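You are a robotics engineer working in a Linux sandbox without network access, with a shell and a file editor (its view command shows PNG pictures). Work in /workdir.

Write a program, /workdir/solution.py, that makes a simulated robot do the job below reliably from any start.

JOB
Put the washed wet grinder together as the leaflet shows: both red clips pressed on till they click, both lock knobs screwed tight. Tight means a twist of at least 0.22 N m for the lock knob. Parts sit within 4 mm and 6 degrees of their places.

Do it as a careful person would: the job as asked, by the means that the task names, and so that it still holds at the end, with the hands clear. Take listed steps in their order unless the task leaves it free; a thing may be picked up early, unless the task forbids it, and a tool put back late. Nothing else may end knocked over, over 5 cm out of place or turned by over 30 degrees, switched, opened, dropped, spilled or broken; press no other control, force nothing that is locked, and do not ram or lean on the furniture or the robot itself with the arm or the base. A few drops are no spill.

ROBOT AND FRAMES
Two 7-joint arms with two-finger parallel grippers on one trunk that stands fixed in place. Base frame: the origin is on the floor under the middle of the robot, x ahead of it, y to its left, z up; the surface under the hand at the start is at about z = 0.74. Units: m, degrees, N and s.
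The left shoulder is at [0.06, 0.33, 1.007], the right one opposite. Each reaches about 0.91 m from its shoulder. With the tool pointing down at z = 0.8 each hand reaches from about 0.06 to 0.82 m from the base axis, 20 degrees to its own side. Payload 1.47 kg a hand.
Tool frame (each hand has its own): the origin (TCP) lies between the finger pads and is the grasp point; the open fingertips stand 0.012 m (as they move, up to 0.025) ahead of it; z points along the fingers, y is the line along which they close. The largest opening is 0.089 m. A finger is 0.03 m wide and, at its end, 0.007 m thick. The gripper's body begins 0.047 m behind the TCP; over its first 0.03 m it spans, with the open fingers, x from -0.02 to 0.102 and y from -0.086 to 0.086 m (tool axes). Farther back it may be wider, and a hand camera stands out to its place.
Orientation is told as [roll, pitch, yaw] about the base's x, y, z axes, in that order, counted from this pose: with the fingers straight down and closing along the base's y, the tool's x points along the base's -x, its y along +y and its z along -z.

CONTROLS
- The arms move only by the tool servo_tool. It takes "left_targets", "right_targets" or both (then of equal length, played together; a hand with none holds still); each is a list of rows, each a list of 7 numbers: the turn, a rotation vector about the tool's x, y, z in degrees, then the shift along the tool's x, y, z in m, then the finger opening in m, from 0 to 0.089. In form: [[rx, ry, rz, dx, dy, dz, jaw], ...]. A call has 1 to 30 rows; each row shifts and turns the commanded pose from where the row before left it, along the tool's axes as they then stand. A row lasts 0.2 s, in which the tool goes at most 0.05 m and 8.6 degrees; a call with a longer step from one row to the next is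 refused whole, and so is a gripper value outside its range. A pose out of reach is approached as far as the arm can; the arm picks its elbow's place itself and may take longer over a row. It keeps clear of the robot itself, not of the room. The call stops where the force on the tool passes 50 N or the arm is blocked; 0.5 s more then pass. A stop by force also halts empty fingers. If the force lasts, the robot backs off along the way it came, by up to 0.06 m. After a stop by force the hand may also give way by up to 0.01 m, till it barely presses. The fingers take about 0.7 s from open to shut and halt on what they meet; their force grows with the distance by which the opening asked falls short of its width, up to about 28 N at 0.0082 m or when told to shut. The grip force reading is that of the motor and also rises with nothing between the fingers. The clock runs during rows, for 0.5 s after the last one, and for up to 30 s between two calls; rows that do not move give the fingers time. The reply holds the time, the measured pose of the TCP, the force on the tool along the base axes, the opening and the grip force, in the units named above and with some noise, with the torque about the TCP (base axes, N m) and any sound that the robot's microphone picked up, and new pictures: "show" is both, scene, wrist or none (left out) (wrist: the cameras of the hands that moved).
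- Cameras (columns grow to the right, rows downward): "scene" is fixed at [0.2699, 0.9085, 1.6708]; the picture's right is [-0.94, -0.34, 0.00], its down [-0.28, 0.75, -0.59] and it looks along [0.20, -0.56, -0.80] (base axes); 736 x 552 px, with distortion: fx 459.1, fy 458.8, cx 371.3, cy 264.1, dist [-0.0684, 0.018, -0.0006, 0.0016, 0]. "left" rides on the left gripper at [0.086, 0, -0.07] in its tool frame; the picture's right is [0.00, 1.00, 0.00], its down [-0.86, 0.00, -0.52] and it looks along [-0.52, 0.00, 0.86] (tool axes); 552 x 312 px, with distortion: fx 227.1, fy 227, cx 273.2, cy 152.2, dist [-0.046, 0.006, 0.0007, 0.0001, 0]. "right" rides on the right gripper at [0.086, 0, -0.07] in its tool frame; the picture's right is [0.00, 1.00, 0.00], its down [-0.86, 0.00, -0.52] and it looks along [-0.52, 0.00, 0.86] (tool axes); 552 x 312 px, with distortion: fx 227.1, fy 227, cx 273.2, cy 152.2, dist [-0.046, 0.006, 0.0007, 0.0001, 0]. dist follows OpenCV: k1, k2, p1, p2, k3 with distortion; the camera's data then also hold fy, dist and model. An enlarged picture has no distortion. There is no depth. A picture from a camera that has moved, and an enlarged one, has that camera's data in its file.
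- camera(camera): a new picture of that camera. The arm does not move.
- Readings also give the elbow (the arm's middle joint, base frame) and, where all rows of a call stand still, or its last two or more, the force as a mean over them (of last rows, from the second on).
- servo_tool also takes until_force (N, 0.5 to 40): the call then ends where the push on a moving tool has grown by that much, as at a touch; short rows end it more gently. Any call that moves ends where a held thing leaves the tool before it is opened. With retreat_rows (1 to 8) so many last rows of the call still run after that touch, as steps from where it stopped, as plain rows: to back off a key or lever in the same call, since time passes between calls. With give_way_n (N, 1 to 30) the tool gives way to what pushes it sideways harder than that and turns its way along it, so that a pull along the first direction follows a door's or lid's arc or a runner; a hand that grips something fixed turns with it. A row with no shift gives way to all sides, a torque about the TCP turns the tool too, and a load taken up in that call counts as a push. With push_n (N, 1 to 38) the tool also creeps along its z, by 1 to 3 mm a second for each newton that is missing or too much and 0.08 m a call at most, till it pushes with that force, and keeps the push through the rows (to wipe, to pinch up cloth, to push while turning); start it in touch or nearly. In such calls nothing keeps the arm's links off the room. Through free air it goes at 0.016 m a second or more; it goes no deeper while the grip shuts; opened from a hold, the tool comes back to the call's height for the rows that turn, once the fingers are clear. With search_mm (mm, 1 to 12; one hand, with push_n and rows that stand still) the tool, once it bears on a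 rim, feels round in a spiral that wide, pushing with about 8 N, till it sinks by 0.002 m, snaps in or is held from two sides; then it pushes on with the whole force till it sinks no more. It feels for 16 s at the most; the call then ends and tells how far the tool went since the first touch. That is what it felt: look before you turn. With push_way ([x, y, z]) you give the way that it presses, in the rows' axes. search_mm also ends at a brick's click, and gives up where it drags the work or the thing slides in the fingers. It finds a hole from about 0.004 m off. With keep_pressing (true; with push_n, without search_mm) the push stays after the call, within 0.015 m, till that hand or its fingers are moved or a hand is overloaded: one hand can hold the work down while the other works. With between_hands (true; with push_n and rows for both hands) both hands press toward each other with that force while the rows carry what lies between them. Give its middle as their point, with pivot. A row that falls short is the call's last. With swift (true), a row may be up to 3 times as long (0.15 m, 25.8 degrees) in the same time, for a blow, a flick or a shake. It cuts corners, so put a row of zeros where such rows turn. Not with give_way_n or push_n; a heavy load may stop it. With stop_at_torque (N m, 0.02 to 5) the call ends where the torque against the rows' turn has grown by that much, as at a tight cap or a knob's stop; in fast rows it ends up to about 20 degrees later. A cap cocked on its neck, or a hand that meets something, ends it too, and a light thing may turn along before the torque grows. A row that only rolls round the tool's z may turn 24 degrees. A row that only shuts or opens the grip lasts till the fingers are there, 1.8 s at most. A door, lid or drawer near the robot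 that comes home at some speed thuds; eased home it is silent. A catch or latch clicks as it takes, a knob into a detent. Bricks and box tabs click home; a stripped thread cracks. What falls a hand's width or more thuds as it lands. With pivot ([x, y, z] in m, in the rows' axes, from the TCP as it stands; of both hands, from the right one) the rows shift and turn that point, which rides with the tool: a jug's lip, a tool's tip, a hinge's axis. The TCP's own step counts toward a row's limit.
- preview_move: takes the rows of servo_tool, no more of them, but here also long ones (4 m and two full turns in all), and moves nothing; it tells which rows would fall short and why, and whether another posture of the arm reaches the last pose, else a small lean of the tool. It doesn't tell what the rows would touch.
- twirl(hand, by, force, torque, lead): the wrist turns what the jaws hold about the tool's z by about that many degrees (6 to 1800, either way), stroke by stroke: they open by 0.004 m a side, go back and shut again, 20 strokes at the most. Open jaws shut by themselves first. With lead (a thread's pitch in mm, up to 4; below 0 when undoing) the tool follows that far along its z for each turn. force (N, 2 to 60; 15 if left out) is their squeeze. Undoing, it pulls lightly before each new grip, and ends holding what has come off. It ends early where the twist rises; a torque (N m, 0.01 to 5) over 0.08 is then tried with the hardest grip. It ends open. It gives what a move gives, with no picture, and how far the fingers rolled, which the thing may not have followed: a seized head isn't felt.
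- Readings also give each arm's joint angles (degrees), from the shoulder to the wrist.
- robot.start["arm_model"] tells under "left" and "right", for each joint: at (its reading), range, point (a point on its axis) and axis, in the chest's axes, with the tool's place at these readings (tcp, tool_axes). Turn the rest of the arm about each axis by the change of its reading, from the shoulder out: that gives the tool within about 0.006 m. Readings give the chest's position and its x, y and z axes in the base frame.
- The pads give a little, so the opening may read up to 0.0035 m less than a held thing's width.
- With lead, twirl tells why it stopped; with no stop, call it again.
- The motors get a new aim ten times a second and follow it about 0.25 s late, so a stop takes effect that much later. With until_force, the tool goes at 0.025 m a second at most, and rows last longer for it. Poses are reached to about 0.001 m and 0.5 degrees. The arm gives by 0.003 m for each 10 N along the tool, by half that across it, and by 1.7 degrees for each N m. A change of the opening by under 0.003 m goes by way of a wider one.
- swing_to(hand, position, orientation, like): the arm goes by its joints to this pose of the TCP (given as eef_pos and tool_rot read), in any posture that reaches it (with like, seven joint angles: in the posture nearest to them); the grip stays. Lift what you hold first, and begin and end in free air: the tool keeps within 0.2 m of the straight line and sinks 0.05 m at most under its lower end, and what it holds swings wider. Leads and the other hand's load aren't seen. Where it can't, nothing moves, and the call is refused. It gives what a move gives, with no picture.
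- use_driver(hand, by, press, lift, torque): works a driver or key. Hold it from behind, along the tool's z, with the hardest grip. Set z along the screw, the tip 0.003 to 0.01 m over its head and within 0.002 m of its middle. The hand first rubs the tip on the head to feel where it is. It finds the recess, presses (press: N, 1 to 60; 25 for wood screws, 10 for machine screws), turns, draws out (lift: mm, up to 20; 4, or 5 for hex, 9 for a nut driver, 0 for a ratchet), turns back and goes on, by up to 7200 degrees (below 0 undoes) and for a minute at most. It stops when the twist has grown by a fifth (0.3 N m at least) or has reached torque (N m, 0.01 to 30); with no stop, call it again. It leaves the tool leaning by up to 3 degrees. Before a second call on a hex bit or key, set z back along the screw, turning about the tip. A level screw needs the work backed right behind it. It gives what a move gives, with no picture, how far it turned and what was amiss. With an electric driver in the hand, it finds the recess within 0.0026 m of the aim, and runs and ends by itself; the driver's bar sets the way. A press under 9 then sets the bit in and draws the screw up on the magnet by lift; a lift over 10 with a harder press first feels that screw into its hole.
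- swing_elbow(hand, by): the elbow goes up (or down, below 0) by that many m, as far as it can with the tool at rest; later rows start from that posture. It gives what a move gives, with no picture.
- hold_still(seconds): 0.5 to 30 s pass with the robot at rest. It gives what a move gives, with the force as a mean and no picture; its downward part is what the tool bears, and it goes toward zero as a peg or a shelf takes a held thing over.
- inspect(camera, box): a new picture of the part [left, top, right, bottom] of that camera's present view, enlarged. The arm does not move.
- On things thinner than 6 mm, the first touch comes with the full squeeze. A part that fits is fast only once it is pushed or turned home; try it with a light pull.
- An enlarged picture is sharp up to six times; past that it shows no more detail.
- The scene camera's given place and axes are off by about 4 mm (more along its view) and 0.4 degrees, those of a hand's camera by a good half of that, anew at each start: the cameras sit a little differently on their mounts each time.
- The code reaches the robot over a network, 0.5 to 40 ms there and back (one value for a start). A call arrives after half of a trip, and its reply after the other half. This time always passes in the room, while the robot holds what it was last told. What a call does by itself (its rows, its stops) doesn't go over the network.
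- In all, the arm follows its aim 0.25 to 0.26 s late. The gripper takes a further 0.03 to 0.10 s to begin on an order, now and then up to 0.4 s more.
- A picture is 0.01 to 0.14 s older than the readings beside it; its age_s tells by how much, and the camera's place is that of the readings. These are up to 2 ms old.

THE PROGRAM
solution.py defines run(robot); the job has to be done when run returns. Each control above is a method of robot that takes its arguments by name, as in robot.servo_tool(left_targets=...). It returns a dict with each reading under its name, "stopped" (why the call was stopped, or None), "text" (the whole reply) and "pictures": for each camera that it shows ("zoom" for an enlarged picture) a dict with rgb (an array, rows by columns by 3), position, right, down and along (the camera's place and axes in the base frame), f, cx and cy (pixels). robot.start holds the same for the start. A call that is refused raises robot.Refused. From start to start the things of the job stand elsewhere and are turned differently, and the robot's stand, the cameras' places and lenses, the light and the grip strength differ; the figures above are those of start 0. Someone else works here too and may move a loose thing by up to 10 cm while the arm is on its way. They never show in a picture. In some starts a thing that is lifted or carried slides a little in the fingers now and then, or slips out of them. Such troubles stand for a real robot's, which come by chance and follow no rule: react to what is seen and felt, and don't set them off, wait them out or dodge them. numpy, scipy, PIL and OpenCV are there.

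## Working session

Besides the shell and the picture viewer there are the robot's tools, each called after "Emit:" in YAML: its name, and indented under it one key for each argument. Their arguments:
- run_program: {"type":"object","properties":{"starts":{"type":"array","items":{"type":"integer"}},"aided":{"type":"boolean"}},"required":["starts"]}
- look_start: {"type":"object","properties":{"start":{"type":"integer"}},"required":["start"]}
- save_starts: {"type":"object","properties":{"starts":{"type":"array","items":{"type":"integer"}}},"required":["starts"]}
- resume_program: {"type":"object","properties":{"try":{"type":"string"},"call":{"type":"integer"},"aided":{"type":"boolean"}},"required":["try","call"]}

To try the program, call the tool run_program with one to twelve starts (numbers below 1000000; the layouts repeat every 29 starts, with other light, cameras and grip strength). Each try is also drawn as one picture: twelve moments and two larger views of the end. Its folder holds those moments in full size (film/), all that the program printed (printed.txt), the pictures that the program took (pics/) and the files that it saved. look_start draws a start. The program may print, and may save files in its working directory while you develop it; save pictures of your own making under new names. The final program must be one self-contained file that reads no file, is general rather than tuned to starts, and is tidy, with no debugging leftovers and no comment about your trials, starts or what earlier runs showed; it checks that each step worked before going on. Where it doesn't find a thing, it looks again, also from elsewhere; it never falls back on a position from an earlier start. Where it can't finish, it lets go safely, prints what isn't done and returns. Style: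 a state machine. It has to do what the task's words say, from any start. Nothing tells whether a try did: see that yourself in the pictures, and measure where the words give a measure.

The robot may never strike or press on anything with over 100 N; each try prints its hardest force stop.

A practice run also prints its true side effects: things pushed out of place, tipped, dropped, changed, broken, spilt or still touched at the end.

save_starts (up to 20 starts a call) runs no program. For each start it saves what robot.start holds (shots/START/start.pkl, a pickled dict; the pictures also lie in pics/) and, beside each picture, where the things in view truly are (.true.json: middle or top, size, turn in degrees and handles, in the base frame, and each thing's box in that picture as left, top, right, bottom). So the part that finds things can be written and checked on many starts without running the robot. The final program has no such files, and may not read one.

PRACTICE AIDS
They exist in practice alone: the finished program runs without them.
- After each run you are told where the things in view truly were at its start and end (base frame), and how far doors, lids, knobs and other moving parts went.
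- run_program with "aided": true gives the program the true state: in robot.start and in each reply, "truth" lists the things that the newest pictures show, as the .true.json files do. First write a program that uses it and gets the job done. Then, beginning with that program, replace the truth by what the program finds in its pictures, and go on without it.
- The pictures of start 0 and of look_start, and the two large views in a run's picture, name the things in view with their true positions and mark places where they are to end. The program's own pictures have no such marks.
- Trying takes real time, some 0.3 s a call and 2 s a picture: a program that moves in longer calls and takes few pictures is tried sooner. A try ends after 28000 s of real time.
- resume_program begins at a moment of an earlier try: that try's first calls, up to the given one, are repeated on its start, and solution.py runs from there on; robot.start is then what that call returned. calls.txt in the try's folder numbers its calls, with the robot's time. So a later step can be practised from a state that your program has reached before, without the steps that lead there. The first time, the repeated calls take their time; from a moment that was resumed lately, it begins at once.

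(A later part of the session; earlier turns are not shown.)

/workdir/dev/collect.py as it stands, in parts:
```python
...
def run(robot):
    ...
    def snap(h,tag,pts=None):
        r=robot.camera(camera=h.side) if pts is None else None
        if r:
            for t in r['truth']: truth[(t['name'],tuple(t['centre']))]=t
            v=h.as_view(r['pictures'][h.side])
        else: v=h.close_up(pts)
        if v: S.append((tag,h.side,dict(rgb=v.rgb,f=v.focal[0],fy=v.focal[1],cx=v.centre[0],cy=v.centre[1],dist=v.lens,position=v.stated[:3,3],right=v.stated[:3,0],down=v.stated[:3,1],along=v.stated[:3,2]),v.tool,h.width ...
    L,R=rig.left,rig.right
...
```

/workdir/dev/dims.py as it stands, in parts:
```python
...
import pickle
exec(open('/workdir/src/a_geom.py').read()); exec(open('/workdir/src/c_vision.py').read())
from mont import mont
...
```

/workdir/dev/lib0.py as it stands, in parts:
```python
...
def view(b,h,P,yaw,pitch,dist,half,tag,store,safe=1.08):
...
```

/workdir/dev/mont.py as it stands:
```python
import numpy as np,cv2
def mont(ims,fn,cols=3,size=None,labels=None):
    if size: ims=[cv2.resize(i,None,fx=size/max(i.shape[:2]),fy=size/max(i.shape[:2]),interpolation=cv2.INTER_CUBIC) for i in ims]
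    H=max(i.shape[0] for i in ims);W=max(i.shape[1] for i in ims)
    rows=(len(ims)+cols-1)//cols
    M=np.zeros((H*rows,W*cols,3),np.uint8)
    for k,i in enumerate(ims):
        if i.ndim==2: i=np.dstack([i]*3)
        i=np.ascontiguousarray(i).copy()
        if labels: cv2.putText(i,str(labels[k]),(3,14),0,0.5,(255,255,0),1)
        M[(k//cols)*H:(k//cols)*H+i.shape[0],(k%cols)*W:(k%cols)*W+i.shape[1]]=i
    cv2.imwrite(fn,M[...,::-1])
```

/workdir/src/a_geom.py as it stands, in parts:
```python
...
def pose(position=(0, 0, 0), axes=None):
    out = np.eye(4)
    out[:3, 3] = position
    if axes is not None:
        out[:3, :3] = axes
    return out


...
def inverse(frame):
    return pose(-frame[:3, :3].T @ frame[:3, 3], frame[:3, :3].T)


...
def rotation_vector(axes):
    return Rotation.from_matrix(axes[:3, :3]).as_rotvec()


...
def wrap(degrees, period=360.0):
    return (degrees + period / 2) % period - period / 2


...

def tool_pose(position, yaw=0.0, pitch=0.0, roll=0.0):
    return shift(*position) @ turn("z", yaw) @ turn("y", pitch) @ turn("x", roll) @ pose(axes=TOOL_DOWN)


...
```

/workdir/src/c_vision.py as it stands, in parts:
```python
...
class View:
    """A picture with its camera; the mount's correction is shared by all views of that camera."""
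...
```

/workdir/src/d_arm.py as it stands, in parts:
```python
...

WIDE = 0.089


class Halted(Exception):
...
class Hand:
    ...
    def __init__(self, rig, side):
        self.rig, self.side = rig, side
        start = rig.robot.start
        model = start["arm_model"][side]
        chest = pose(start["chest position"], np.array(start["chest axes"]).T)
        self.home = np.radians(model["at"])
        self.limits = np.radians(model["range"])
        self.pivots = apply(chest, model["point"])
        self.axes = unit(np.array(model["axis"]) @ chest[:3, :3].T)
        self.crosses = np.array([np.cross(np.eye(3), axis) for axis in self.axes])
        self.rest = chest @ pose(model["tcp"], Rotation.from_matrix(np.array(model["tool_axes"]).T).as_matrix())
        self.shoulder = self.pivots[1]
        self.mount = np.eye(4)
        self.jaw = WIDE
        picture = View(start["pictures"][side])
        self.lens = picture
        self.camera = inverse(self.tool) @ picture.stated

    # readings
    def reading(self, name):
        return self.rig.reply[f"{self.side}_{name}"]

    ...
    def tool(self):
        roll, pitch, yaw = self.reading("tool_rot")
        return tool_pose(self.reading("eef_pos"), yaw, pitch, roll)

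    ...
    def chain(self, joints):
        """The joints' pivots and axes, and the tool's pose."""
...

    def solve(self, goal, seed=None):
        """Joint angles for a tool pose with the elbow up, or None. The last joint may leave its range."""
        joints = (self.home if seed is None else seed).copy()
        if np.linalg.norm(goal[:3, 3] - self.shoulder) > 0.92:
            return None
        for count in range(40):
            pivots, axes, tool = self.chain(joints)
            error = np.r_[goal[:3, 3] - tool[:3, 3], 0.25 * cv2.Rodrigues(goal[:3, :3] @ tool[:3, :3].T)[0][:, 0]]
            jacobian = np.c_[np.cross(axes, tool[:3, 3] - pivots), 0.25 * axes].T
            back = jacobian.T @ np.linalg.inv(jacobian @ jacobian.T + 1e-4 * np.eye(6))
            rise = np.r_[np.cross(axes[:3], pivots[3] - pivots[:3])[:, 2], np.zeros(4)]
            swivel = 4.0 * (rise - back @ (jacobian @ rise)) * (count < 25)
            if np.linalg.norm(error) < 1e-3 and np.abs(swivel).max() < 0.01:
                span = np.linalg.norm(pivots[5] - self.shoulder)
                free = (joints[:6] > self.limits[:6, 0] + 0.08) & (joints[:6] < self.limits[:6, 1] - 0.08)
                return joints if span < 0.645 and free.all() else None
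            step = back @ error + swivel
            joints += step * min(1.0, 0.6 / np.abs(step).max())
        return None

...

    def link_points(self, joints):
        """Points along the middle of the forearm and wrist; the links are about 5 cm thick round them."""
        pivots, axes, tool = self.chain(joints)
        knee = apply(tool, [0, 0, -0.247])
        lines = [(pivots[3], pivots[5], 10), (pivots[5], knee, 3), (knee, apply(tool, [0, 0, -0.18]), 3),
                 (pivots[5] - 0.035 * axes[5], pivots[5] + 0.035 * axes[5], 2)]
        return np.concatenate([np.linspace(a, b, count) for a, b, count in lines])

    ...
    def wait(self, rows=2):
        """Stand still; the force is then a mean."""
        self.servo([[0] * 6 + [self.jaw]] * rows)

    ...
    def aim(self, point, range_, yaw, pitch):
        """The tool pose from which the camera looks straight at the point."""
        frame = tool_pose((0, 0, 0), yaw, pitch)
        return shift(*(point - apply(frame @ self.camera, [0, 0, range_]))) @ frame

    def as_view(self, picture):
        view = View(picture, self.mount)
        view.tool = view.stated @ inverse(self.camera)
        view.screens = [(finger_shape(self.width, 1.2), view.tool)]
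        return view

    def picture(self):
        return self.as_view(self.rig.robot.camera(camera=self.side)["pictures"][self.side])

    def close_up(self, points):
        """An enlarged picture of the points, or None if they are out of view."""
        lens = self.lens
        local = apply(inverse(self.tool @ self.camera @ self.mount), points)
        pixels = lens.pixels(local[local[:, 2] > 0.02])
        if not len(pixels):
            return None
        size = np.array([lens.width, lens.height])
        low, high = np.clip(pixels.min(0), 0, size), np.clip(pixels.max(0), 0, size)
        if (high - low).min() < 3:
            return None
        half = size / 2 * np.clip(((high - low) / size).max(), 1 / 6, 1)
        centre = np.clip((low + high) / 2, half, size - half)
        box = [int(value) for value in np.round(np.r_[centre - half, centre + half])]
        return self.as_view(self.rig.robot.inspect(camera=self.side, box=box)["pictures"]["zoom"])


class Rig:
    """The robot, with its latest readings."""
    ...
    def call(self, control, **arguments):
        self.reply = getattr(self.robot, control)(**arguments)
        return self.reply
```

View /workdir/start0/pics/000_scene.png

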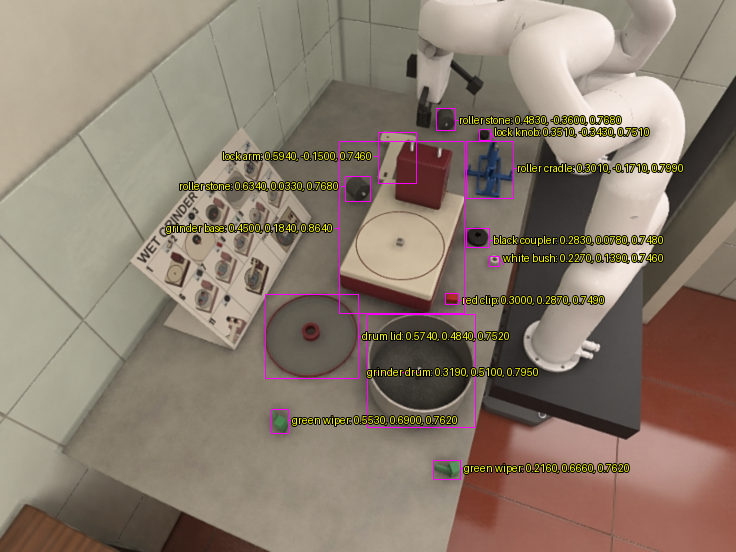

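```bash
cd /workdir && python3 - <<'E'
import re
s=open('src/d_arm.py').read()
old=s[s.index("    def solve(self"):s.index("    def link_points")]
new='''    def first_guess(self, goal):
        x, y, _ = goal[:3, 3] - self.shoulder
        joints = np.array([math.atan2(y, x) * self.axes[0, 2], 0.3, 0.0, 1.2, 0.0, 0.9, 0.0])
        _, axes, tool = self.chain(joints)
        joints[6] = math.atan2(np.cross(tool[:3, 0], goal[:3, 0]) @ axes[6], tool[:3, 0] @ goal[:3, 0])
        return joints

    def solve(self, goal, seed=None):
        """Joint angles for a tool pose with the elbow up, or None. The last joint may leave its range."""
        if np.linalg.norm(goal[:3, 3] - self.shoulder) > 0.92:
            return None
        joints = self.first_guess(goal) if seed is None else seed.copy()
        for count in range(40):
            pivots, axes, tool = self.chain(joints)
            error = np.r_[goal[:3, 3] - tool[:3, 3], 0.25 * cv2.Rodrigues(goal[:3, :3] @ tool[:3, :3].T)[0][:, 0]]
            jacobian = np.c_[cross(axes, tool[:3, 3] - pivots), 0.25 * axes].T
            back = jacobian.T @ np.linalg.inv(jacobian @ jacobian.T + 1e-4 * np.eye(6))
            tip = -joints[2] * np.eye(7)[2]
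            swivel = (tip - back @ (jacobian @ tip)) * (count < 20)
            if np.linalg.norm(error) < 1e-3 and np.abs(swivel).max() < 0.02:
                span = np.linalg.norm(pivots[5] - self.shoulder)
                free = (joints[:6] > self.limits[:6, 0] + 0.08) & (joints[:6] < self.limits[:6, 1] - 0.08)
                return joints if span < 0.645 and free.all() else None
            step = back @ error + swivel
            joints += step * min(1.0, 0.5 / np.abs(step).max())
        return None

    def posture(self, goal, seed=None):
        """Like solve, with the last joint inside its range."""
        joints = self.solve(goal, seed)
        if joints is None:
            return None
        joints[6] = wrap(joints[6], 2 * np.pi)
        return joints if abs(joints[6]) < math.radians(163) else None

'''
s=s.replace(old,new)
open('src/d_arm.py','w').write(s)
g=open('src/a_geom.py').read()
g=g.replace('''def tool_pose(''','''def cross(a, b):
    return a[..., [1, 2, 0]] * b[..., [2, 0, 1]] - a[..., [2, 0, 1]] * b[..., [1, 2, 0]]


def tool_pose(''')
open('src/a_geom.py','w').write(g)
E
cat > dev/off.py <<'E'
import sys,glob,pickle,time; sys.path.insert(0,'/workdir/dev')
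for f in sorted(glob.glob('/workdir/src/[a-y]_*.py')): exec(compile(open(f).read(),f,'exec'))
from mont import mont
np.set_printoptions(suppress=True,linewidth=200)
class Fake:
    def __init__(s,n): s.start=pickle.load(open(f'/workdir/shots/{n}/start.pkl','rb'))
E
python3 - <<'E'
exec(open('/workdir/dev/off.py').read())
rig=Rig(Fake(0))
for h,p,y,pt in [(rig.left,(0.25,0.25,0.77),180,0),(rig.right,(0.3,-0.4,0.77),180,0),(rig.left,(0.45,0.23,0.9),180,0),(rig.left,(0.45,0.23,0.9),90,30),(rig.left,(0.633,0.005,1.0),180,0),(rig.left,(0.633,0.005,1.05),180,0),(rig.left,(0.82,0.66,0.77),200,30),(rig.left,(0.82,0.66,0.77),20,-30),(rig.left,(0.22,0.3,0.77),90,0),(rig.left,(0.22,0.3,1.1),180,30)]:
    t=time.time();q=h.posture(tool_pose(p,y,pt));print(h.side,p,y,pt,None if q is None else np.degrees(q).round(0),round(time.time()-t,4))
for n in range(15):
    rig=Rig(Fake(n));print(n,(rig.left.camera[:3,3]*1e3).round(1),(rig.right.camera[:3,3]*1e3).round(1),np.degrees(rotation_vector(inverse(rig.left.camera)@rig.right.camera)).round(2),rig.left.shoulder.round(3),np.degrees(rig.left.joints),np.degrees(rig.right.joints))
E
```

```text
left (0.25, 0.25, 0.77) 180 0 None 0.006
right (0.3, -0.4, 0.77) 180 0 [-16. -16.  -0. 173.  -0.  23. -16.] 0.0051
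left (0.45, 0.23, 0.9) 180 0 [ 14.  -8.   0. 137.   0.  51.  14.] 0.0032
left (0.45, 0.23, 0.9) 90 30 [   3.   -7.   -2.  140.   38.   54. -114.] 0.0039
left (0.633, 0.005, 1.0) 180 0 [30. 42.  0. 51. -0. 87. 30.] 0.0027
left (0.633, 0.005, 1.05) 180 0 None 0.023
left (0.82, 0.66, 0.77) 200 30 [-24.  76.   0.  40.   3.  34.  -6.] 0.0041
left (0.82, 0.66, 0.77) 20 -30 None 0.0037
left (0.22, 0.3, 0.77) 90 0 None 0.0043
left (0.22, 0.3, 1.1) 180 30 [ 14. -91.   4. 154.  -4.  88.  14.] 0.0059
0 [ 85.3   0.5 -70.1] [ 85.6   0.2 -71.2] [ 0.03 -0.01  0.  ] [0.06  0.33  1.007] [  24.6    8.3   15.9   95.2   -2.3   76.8 -139.1] [-78.7 -20.9  55.1 115.6  17.4  77.3 150.7]
1 [ 85.3   0.8 -70.4] [ 85.6   0.5 -71.3] [-0.02  0.04  0.  ] [0.06  0.33  1.007] [  33.   -10.5    4.8   99.6    0.9   90.9 -142.3] [  73.   -45.1  -40.9  126.1  -27.7   91.  -139. ]
2 [ 85.4  -0.8 -70. ] [ 85.1  -0.3 -71.5] [ 0.01 -0.01  0.02] [0.06  0.33  1.007] [   6.3    7.2   24.8   87.9   -3.    85.5 -148.9] [  75.7  -43.1  -38.7  114.7  -25.8  100.4 -139.6]
3 [ 84.9  -0.5 -70.1] [ 85.   -0.4 -71.2] [ 0.03 -0.03  0.02] [0.06  0.33  1.007] [  52.8  -20.   -15.2  108.8   -5.2   90.6 -141.6] [  63.9  -30.8  -24.4  113.7  -12.2   94.7 -138.3]
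4 [ 84.8   0.4 -70.1] [ 85.4  -0.1 -71.2] [ 0.03  0.03 -0.07] [0.06  0.33  1.007] [  21.    -2.4    4.7  107.7    0.2   74.7 -154.4] [  83.1  -27.8  -49.   118.7  -20.9   81.  -138.9]
5 [ 85.3   0.8 -70.2] [ 85.4   0.5 -71.3] [-0.01 -0.   -0.02] [0.06  0.33  1.007] [  27.3   -6.5    1.9  111.8    0.2   74.6 -150.9] [  75.2  -41.9  -41.   120.9  -26.    92.8 -139.2]
6 [ 86.1  -0.5 -70.3] [ 85.8  -0.2 -71.2] [ 0.01 -0.    0.03] [0.06  0.33  1.007] [  38.3  -15.7   -1.5  117.9   -0.4   77.8 -143.1] [  92.1  -44.9  -57.1  121.7  -36.4   87.4 -133.6]
7 [ 86.5   0.8 -70. ] [ 85.8   0.2 -71.4] [ 0.04 -0.03  0.02] [0.06  0.33  1.007] [  84.7  -33.7  -49.6  121.1  -25.3   83.  -136.4] [  57.7  -22.7  -19.4  109.    -7.4   92.6 -140.6]
8 [ 86.2   0.7 -69.9] [ 86.    0.2 -71.3] [-0.01 -0.01 -0.  ] [0.06  0.33  1.007] [  39.2  -17.    -3.1  113.    -0.9   83.9 -143.7] [  63.7  -32.   -41.6  120.   -20.6   85.4 -151.5]
9 [ 85.2  -0.7 -70. ] [ 85.4  -0.4 -71.6] [ 0.08  0.   -0.07] [0.06  0.33  1.007] [  48.9  -14.1  -10.3  103.    -2.5   90.8 -141.2] [  81.4  -31.   -48.   121.5  -22.9   81.2 -138.5]
10 [ 86.8  -0.7 -70.1] [ 86.1  -0.4 -71.6] [-0.05  0.   -0.04] [0.06  0.33  1.007] [  38.4  -15.5   -1.7  114.4   -0.4   81.1 -143.1] [-92.4 -27.6  68.  106.4  25.6  85.2 150.7]
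11 [ 86.4   0.4 -69.9] [ 86.1   0.1 -71.3] [ 0.04 -0.   -0.03] [0.06  0.33  1.007] [  42.6   -6.    -0.2  104.6    0.    81.4 -137.6] [-60.8 -27.4  42.7 118.1  18.3  83.1 156.3]
12 [ 86.3  -0.1 -70.1] [ 86.1  -0.3 -71.3] [-0.   -0.   -0.04] [0.06  0.33  1.007] [  27.1   -7.2    1.5  112.4    0.2   74.7 -151.4] [  77.2  -38.   -42.   117.   -24.3   92.8 -139.4]
13 [ 86.3   0.9 -70.1] [ 85.9   0.2 -71.3] [ 0.05  0.   -0.07] [0.06  0.33  1.007] [  41.9  -17.6   -6.2  106.    -1.9   91.5 -144.1] [  82.1  -30.3  -48.8  121.9  -22.7   79.9 -138.3]
14 [ 85.7  -0.8 -69.9] [ 85.8  -0.4 -71.7] [ 0.02 -0.01  0.01] [0.06  0.33  1.007] [  39.9  -12.2   -1.3  108.3   -0.3   84.  -141.4] [  63.9  -39.6  -24.4  118.4  -15.4   98.3 -137.7]
```

```bash
cd /workdir && python3 - <<'E'
exec(open('/workdir/dev/off.py').read())
import os
for r in ('005','006','007','008','009'):
    f=f'runs/{r}_start0/z.pkl'
    if not os.path.exists(f): continue
    S=pickle.load(open(f,'rb'))
    if not isinstance(S,list): print(r,type(S));continue
    for s in S[::3]:
        try:
            h=min(('left','right'),key=lambda h:np.linalg.norm(s[1]['position']-s[3][h+'_eef_pos']))
        except Exception as e: print(r,e);break
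        a=s[3][h+'_tool_rot'];T=tool_pose(s[3][h+'_eef_pos'],a[2],a[1],a[0]);v=View(s[1])
        C=inverse(T)@v.stated
        print(r,h,T[:3,3].round(3),a,(C[:3,3]*1e3).round(1),'world err',(T[:3,:3]@(C[:3,3]-[0.086,0,-0.07])*1e3).round(1))
E
cat start0/pics/000_left.json
```

```text
005 left [0.751 0.222 0.939] [0.0, -0.1, 0.0] [ 85.3   0.9 -70. ] world err [0.7 0.9 0.1]
005 right [ 0.264 -0.174  0.936] [0.2, 0.3, 9.0] [ 85.4   0.5 -71.2] world err [0.5 0.5 1.2]
005 right [ 0.306 -0.208  0.933] [0.0, 0.2, 99.0] [ 85.1  -0.2 -71.6] world err [0.1 0.9 1.6]
005 right [ 0.339 -0.163  0.935] [-0.1, -0.2, -170.9] [ 85.7  -0.2 -71. ] world err [-0.4  0.2  1. ]
005 right [ 0.518 -0.348  0.863] [0.2, 30.9, 19.1] [ 86.    0.2 -71.4] world err [0.6 0.4 1.2]
005 right [ 0.384 -0.328  0.819] [0.0, 31.1, 19.1] [ 86.1   0.3 -71.1] world err [0.3 0.5 1. ]
005 left [0.55  0.705 0.902] [-0.4, 29.2, 83.6] [ 84.8  -0.5 -70.3] world err [ 0.6  1.1 -0.4]
005 left [0.56  0.684 0.845] [0.0, -0.2, 130.2] [ 85.1  -0.6 -70.1] world err [-0.2  1.1  0.1]
005 left [0.574 0.403 0.903] [0.0, -9.9, 90.0] [ 85.   -0.5 -69.8] world err [0.5 1.1 0. ]
005 left [0.293 0.322 0.884] [-0.1, 31.0, 103.2] [ 85.3  -0.8 -70.3] world err [ 0.6  0.9 -0.1]
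005 left [0.226 0.123 0.849] [0.0, 0.2, 89.9] [ 84.5  -0.3 -70. ] world err [0.3 1.5 0. ]
006 right [ 0.42  -0.251  1.2  ] [0.3, -59.3, 89.7] [ 84.5   0.2 -70.3] world err [-0.2  0.5  1.4]
006 right [ 0.42  -0.251  1.2  ] [0.3, -59.3, 89.7] [ 84.5   0.1 -70.3] world err [-0.1  0.5  1.4]
006 right [ 0.42  -0.251  1.2  ] [0.3, -59.3, 89.7] [ 84.5   0.1 -70.3] world err [-0.1  0.5  1.4]
006 left [0.417 0.234 1.004] [-0.5, 30.9, 179.6] [ 86.1  -1.  -69.7] world err [ 0.3  1.  -0.2]
006 left [0.517 0.237 0.999] [0.2, 0.1, -179.9] [ 86.   -0.7 -70. ] world err [ 0.   0.7 -0. ]
006 left [0.382 0.235 0.995] [0.0, 0.0, -0.1] [ 85.1   1.1 -70. ] world err [ 0.9  1.  -0. ]
006 left [0.487 0.234 1.008] [0.2, 31.3, 0.2] [ 85.3   0.9 -70.3] world err [ 0.8  0.9 -0.1]
006 left [0.416 0.066 1.069] [0.0, -9.8, -0.2] [ 85.3   0.6 -69.6] world err [ 0.8  0.6 -0.2]
006 left [0.452 0.03  1.065] [-0.1, -10.1, 90.1] [ 84.9  -0.6 -70. ] world err [0.6 1.  0.2]
006 right [ 0.337 -0.164  0.908] [-0.5, 31.0, 8.5] [ 86.1   0.3 -71.3] world err [0.5 0.4 1.1]
006 right [ 0.337 -0.164  0.908] [-0.5, 31.0, 8.5] [ 86.1   0.3 -71.3] world err [0.5 0.4 1.1]
006 right [ 0.254 -0.18   0.896] [0.4, -14.0, 9.0] [ 85.2   0.3 -71.2] world err [0.5 0.4 1.4]
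006 right [ 0.254 -0.18   0.896] [0.4, -14.0, 9.0] [ 85.2   0.3 -71.2] world err [0.5 0.4 1.4]
006 right [ 0.288 -0.189  0.909] [-0.1, 0.0, 53.9] [ 85.1  -0.  -71.5] world err [0.6 0.7 1.5]
006 right [ 0.288 -0.189  0.909] [-0.1, 0.0, 53.9] [ 85.1  -0.  -71.5] world err [0.6 0.7 1.5]
006 right [ 0.307 -0.203  0.905] [-0.1, -4.7, 99.2] [ 85.3  -0.2 -71.2] world err [0.1 0.6 1.3]
006 right [ 0.307 -0.203  0.905] [-0.1, -4.7, 99.2] [ 85.3  -0.3 -71.2] world err [0.2 0.6 1.3]
006 right [ 0.305 -0.17   0.911] [-0.1, 9.7, -171.3] [ 86.   -0.2 -71.4] world err [-0.3  0.2  1.4]
006 right [ 0.305 -0.17   0.911] [-0.1, 9.7, -171.3] [ 86.   -0.2 -71.4] world err [-0.3  0.2  1.4]
007 left [0.284 0.078 1.1  ] [0.4, 2.1, -179.3] [ 86.   -0.6 -69.8] world err [ 0.   0.6 -0.2]
007 left [0.228 0.137 1.099] [0.1, -0.2, -180.0] [ 86.1  -0.6 -70.2] world err [0.1 0.6 0.2]
007 left [0.301 0.284 1.099] [-2.8, 0.1, 103.6] [ 84.8  -0.7 -69.8] world err [ 0.4  1.4 -0.2]
007 left [0.542 0.696 1.099] [0.0, -0.2, 175.2] [ 86.1  -0.6 -70.3] world err [0.2 0.6 0.3]
007 right [ 0.346 -0.341  1.101] [-0.1, 0.1, 90.4] [ 85.3  -0.3 -71.1] world err [0.3 0.7 1.1]
007 right [ 0.3   -0.172  1.098] [0.3, -0.1, 98.7] [ 85.   -0.1 -71.5] world err [-0.1  1.   1.6]
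007 right [ 0.595 -0.179  1.102] [0.3, 0.0, 96.0] [ 85.4  -0.2 -71.6] world err [0.1 0.6 1.6]
{"position": [0.3775, 0.0017, 1.1101], "right": [0.0001, 1.0, -0.0005], "down": [0.8558, 0.0002, 0.5173], "along": [0.5173, -0.0005, -0.8558], "f": 227.1, "cx": 273.2, "cy": 152.2, "fy": 227.0, "dist": [-0.046, 0.006, 0.0007, 0.0001, 0], "model": "radial", "age_s": 0.117}
```

```bash
cd /workdir && python3 - <<'E'
s=open('src/d_arm.py').read()
s=s.replace('''WIDE = 0.089
''','''WIDE = 0.089
CAMERA = pose((0.0856, 0, -0.07), np.array([[0, 1, 0], [-0.8558, 0, -0.5173], [-0.5173, 0, 0.8558]]).T)
''')
s=s.replace('''        picture = View(start["pictures"][side])
        self.lens = picture
        self.camera = inverse(self.tool) @ picture.stated
''','''        self.bias = np.zeros(3)
        self.lens = self.as_view(start["pictures"][side])
''')
s=s.replace('''return tool_pose(self.reading("eef_pos"), yaw, pitch, roll)''','''return tool_pose(self.reading("eef_pos") + self.bias, yaw, pitch, roll)''')
s=s.replace("frame @ self.camera","frame @ CAMERA").replace("self.tool @ self.camera","self.tool @ CAMERA")
s=s.replace('''        view.tool = view.stated @ inverse(self.camera)
''','''        view.tool = view.stated @ inverse(CAMERA)
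        self.bias = self.bias + view.tool[:3, 3] - self.tool[:3, 3]
''')
s=s.replace('self.rig.robot.camera(camera=self.side)','self.rig.call("camera", camera=self.side)').replace('self.rig.robot.inspect(camera=self.side, box=box)','self.rig.call("inspect", camera=self.side, box=box)')
open('src/d_arm.py','w').write(s)
c=open('dev/collect.py').read()
c=c.replace("r=robot.camera(camera=h.side) if pts is None else None","h.wait(1);r=rig.call('camera',camera=h.side) if pts is None else None")
c=c.replace("        if v: S.append","        print('   bias',(h.bias*1e3).round(2))\n        if v: S.append")
open('dev/collect.py','w').write(c)
E
python3 - <<'E'
exec(open('/workdir/dev/off.py').read())
for n in range(0,15,3):
    rig=Rig(Fake(n));print(n,(rig.left.bias*1e3).round(1),(rig.right.bias*1e3).round(1),np.degrees(rotation_vector(inverse(rig.left.tool)@rig.left.lens.tool)).round(2))
E
cat src/[a-d]_*.py dev/collect.py > solution.py
```

```text
0 [0.3 0.5 0.1] [-0.   0.1  1.2] [ 0.03 -0.    0.01]
3 [ 0.8 -0.5  0.2] [ 0.6 -0.5  1.3] [ 0.01 -0.06 -0.01]
6 [-0.5 -0.5  0.3] [-0.2 -0.2  1.2] [ 0.02  0.01 -0.04]
9 [ 0.3 -0.7 -0.1] [ 0.1 -0.4  1.5] [-0.06  0.05  0.08]
12 [-0.8 -0.   0. ] [-0.6 -0.2  1.2] [ 0.    0.05 -0.06]
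```

Emit:
run_program:
  starts: [1]
  aided: true

```text
start 1: the program crashed; ended at 12 s after 4 calls; force stops 0; side effects: none; picture: runs/010_start1/film.png
truly, at the start (base frame, m): black coupler middle [0.282, 0.296, 0.748], turned 89.0 degrees; grinder drum middle [0.349, 0.497, 0.795], turned -72.0 degrees; white bush middle [0.236, 0.209, 0.746], turned 97.0 degrees; roller cradle middle [0.311, -0.105, 0.799], turned -97.0 degrees; roller stone middle [0.484, -0.09, 0.768], turned -146.0 degrees; green wiper middle [0.466, 0.709, 0.762], turned -125.0 degrees; roller stone middle [0.364, -0.374, 0.768], turned -84.0 degrees; green wiper middle [0.339, 0.693, 0.762], turned 68.0 degrees; drum lid middle [0.638, 0.575, 0.752], turned -77.0 degrees; lock arm middle [0.552, -0.257, 0.746], turned 180.0 degrees; red clip middle [0.304, 0.121, 0.749], turned -37.0 degrees; red clip middle [0.291, 0.074, 0.749], turned -55.0 degrees; lock knob middle [0.273, -0.242, 0.751], turned 176.0 degrees; lock knob middle [0.36, -0.278, 0.751], turned 11.0 degrees; grinder base middle [0.45, 0.184, 0.864], turned -90.0 degrees
truly, at the end (base frame, m): black coupler middle [0.282, 0.296, 0.748], turned 89.0 degrees; grinder drum middle [0.349, 0.497, 0.795], turned -72.0 degrees; white bush middle [0.236, 0.209, 0.746], turned 97.0 degrees; roller cradle middle [0.311, -0.105, 0.799], turned -97.0 degrees; roller stone middle [0.484, -0.09, 0.768], turned -146.0 degrees; green wiper middle [0.466, 0.709, 0.762], turned -125.0 degrees; roller stone middle [0.364, -0.374, 0.768], turned -84.0 degrees; green wiper middle [0.339, 0.693, 0.762], turned 68.0 degrees; drum lid middle [0.638, 0.575, 0.752], turned -77.0 degrees; lock arm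 middle [0.552, -0.257, 0.746], turned 180.0 degrees; red clip middle [0.304, 0.121, 0.749], turned -37.0 degrees; red clip middle [0.291, 0.074, 0.749], turned -55.0 degrees; lock knob middle [0.273, -0.242, 0.751], turned 176.0 degrees; lock knob middle [0.36, -0.278, 0.751], turned 11.0 degrees; grinder base middle [0.45, 0.184, 0.864], turned -90.0 degrees
left [ -4. -36.  -0. 127.  -0.  89.  -4.] [ -8. -36.   3. 127.   2.  89.  -6.] [-0.07  0.32  1.28] [-0.0677, 0.3081, 1.2729] 0.9 None
right [ 19. -63.   3. 155. -10.  59.  24.] [ 17. -64.   4. 156.  -7.  58.  22.] [-0.16 -0.41  1.19] [-0.1691, -0.3932, 1.1852] 0.6 None
Traceback (most recent call last):
  File "solution.py", line 747, in run
    mv(R,R.aim(np.array([x,y,TABLE]),0.44,180,31));snap(R,'survey')
                                                   ~~~~^^^^^^^^^^^^
  File "solution.py", line 740, in snap
    v=h.as_view(r['pictures'][h.side])
  File "solution.py", line 691, in as_view
    self.bias = self.bias + view.tool[:3, 3] - self.tool[:3, 3]
                                               ^^^^^^^^^
  File "solution.py", line 533, in tool
    roll, pitch, yaw = self.reading("tool_rot")
                       ~~~~~~~~~~~~^^^^^^^^^^^^
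  File "solution.py", line 529, in reading
    return self.rig.reply[f"{self.side}_{name}"]
           ~~~~~~~~~~~~~~^^^^^^^^^^^^^^^^^^^^^^^
KeyError: 'right_tool_rot'
```

```bash
cd /workdir && python3 - <<'E'
s=open('src/d_arm.py').read()
s=s.replace('''        self.reply = getattr(self.robot, control)(**arguments)
        return self.reply''','''        reply = getattr(self.robot, control)(**arguments)
        self.reply = {**self.reply, **reply}
        return reply''')
open('src/d_arm.py','w').write(s)
E
cat src/[a-d]_*.py dev/collect.py > solution.py
```

```text
(no output)
```

Emit:
run_program:
  starts: [1]
  aided: true

```text
start 1: the program ran to its end; ended at 74 s after 56 calls; force stops 0; side effects: none; picture: runs/011_start1/film.png
truly, at the start (base frame, m): black coupler middle [0.282, 0.296, 0.748], turned 89.0 degrees; grinder drum middle [0.349, 0.497, 0.795], turned -72.0 degrees; white bush middle [0.236, 0.209, 0.746], turned 97.0 degrees; roller cradle middle [0.311, -0.105, 0.799], turned -97.0 degrees; roller stone middle [0.484, -0.09, 0.768], turned -146.0 degrees; green wiper middle [0.466, 0.709, 0.762], turned -125.0 degrees; roller stone middle [0.364, -0.374, 0.768], turned -84.0 degrees; green wiper middle [0.339, 0.693, 0.762], turned 68.0 degrees; drum lid middle [0.638, 0.575, 0.752], turned -77.0 degrees; lock arm middle [0.552, -0.257, 0.746], turned 180.0 degrees; red clip middle [0.304, 0.121, 0.749], turned -37.0 degrees; red clip middle [0.291, 0.074, 0.749], turned -55.0 degrees; lock knob middle [0.273, -0.242, 0.751], turned 176.0 degrees; lock knob middle [0.36, -0.278, 0.751], turned 11.0 degrees; grinder base middle [0.45, 0.184, 0.864], turned -90.0 degrees
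truly, at the end (base frame, m): black coupler middle [0.282, 0.296, 0.748], turned 89.0 degrees; grinder drum middle [0.349, 0.497, 0.795], turned -72.0 degrees; white bush middle [0.236, 0.209, 0.746], turned 97.0 degrees; roller cradle middle [0.311, -0.105, 0.799], turned -97.0 degrees; roller stone middle [0.484, -0.09, 0.768], turned -146.0 degrees; green wiper middle [0.466, 0.709, 0.762], turned -125.0 degrees; roller stone middle [0.364, -0.374, 0.768], turned -84.0 degrees; green wiper middle [0.339, 0.693, 0.762], turned 68.0 degrees; drum lid middle [0.638, 0.575, 0.752], turned -77.0 degrees; lock arm middle [0.552, -0.257, 0.746], turned 180.0 degrees; red clip middle [0.304, 0.121, 0.749], turned -37.0 degrees; red clip middle [0.291, 0.074, 0.749], turned -55.0 degrees; lock knob middle [0.273, -0.242, 0.751], turned 176.0 degrees; lock knob middle [0.36, -0.278, 0.751], turned 11.0 degrees; grinder base middle [0.45, 0.184, 0.864], turned -90.0 degrees; leaflet middle [0.737, 0.18, 0.873], turned -74.0 degrees
093, 1.2933] 1.3 None
   bias [0.01 0.16 1.41]
right [ 46. -38.   3. 141. -15.  63.  53.] [ 27. -40.  17. 142.  -2.  61.  43.] [-0.04 -0.43  1.27] [-0.0788, -0.3854, 1.2668] 1.8 None
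right [ 52. -37.   2. 165. -29.  41.  75.] [ 29. -42.  29. 166.  -2.  37.  55.] [-0.02 -0.44  1.27] [-0.0972, -0.3858, 1.2569] 1.9 None
   bias [-0.16  0.26  1.36]
right [ 35. -31.  -0. 150.  -0.  61. 125.] [  7. -35.  26. 150.  16.  63. 110.] [-0.03 -0.39  1.28] [-0.0722, -0.3211, 1.2746] 1.7 None
   bias [-0.1   0.32  1.23]
right [ 43. -27.  -1. 141.   8.  59. -51.] [ 45. -27.  -3. 142.   7.  59. -50.] [-0.   -0.39  1.29] [0.0025, -0.3931, 1.2914] 0.4 None
   bias [0.02 0.42 1.46]
right [-45. -40.  -0. 129.  -0.  91. -15.] [ -9. -45. -22. 129. -15.  94.   4.] [-0.05 -0.23  1.26] [-0.1107, -0.3263, 1.2525] 1.4 None
left [ 36. -57.   5. 152. -17.  62.  45.] [  2. -66.  27. 152.  16.  61.  16.] [-0.12  0.46  1.21] [-0.1913, 0.3127, 1.1691] 2.0 None
   bias [0.37 0.95 0.34]
left [-55. -29.  -3. 134.  29.  60. -69.] [-13. -37. -36. 136.   2.  54. -48.] [0.   0.25 1.29] [-0.0887, 0.3296, 1.2646] 1.2 None
   bias [ 0.24  0.74 -0.08]
left [-32.  11.   1.  96.  21.  48. -42.] [  3.  13. -39.  96.  32.  51. -49.] [0.15 0.39 1.29] [0.1687, 0.3555, 1.2851] 0.9 None
   bias [0.31 0.71 0.17]
left [  9.  -4.  -0. 116.  -8.  38.  14.] [ 30.  -5. -20. 116. -11.  38.  16.] [0.09 0.32 1.3 ] [0.0897, 0.3309, 1.3027] 3.2 None
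   bias [ 0.21  0.51 -0.03]
left [ 18. -44.   2. 156. -13.  39.  28.] [ 29. -44.  -8. 155. -25.  42.  37.] [-0.1   0.38  1.25] [-0.08, 0.4206, 1.2533] 1.5 None
   bias [ 0.58  0.81 -0.01]
   bias [0.68 0.82 0.09]
left [  8. -14.  -0. 132.  -0.  63.  98.] [ 15. -15.  -6. 132.  -2.  62.  99.] [0.04 0.33 1.3 ] [0.0389, 0.3425, 1.3033] 0.7 None
   bias [0.37 0.53 0.08]
   bias [0.38 0.53 0.08]
left [ 13.  -7.   0. 132.   0.  55.  14.] [ 24.  -6. -10. 131.  -1.  55.  15.] [0.08 0.33 1.3 ] [0.0783, 0.3316, 1.3045] 1.1 None
   bias [0.38 0.8  0.17]
   bias [0.47 0.79 0.08]
left [  13.  -12.    1.  123.    6.   78. -148.] [  39.  -13.  -23.  123.    1.   77. -144.] [0.05 0.33 1.3 ] [0.0582, 0.361, 1.3023] 1.0 None
   bias [0.29 0.54 0.08]
   bias [0.29 0.55 0.18]
left [  30.    5.    1.   93.    8.   89. -130.] [  45.    5.  -15.   93.    9.   89. -130.] [0.13 0.29 1.29] [0.1241, 0.2863, 1.2947] 2.0 None
   bias [0.6  0.85 0.09]
left [ 41. -16.   1. 121. -15.  61.  47.] [ 43. -16.  -1. 120. -16.  61.  48.] [0.04 0.35 1.3 ] [0.0384, 0.3484, 1.3039] 1.3 None
   bias [0.33 0.79 0.05]
```

```bash
cd /workdir && python3 - <<'E'
exec(open('/workdir/dev/off.py').read())
S,T,log=pickle.load(open('runs/011_start1/z.pkl','rb'))
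mont([s[2]['rgb'] for s in S if s[0]=='survey'],'pics/a.png',2)
print([ (s[0],s[2]['f']) for s in S]);print(T[-1])
E
sed -i "s/^        print(h.side,np.degrees(q).*/        if st or distance(goal,h.tool)>0.006: print(h.side,st,distance(goal,h.tool))/; /print('   bias'/d" dev/collect.py; cat src/[a-d]_*.py dev/collect.py > solution.py
```

```text
[('survey', np.float64(227.1)), ('survey', np.float64(227.1)), ('calR', np.float64(402.7)), ('calR', np.float64(405.2)), ('calR', np.float64(467.0)), ('survey', np.float64(227.1)), ('survey', np.float64(227.1)), ('survey', np.float64(227.1)), ('survey', np.float64(227.1)), ('calL', np.float64(418.7)), ('calL', np.float64(1358.2)), ('calL', np.float64(385.2)), ('calL', np.float64(1359.5)), ('calL', np.float64(292.7)), ('calL', np.float64(1359.5)), ('calL', np.float64(408.9)), ('calL', np.float64(1359.5)), ('calL', np.float64(566.8)), ('calL', np.float64(653.0))]
{'name': 'leaflet', 'centre': [0.737, 0.18, 0.873], 'size': [0.42, 0.193, 0.265], 'yaw': -74.0, 'tilt': 0, 'foot_top_z': [0.74, 1.005]}
```

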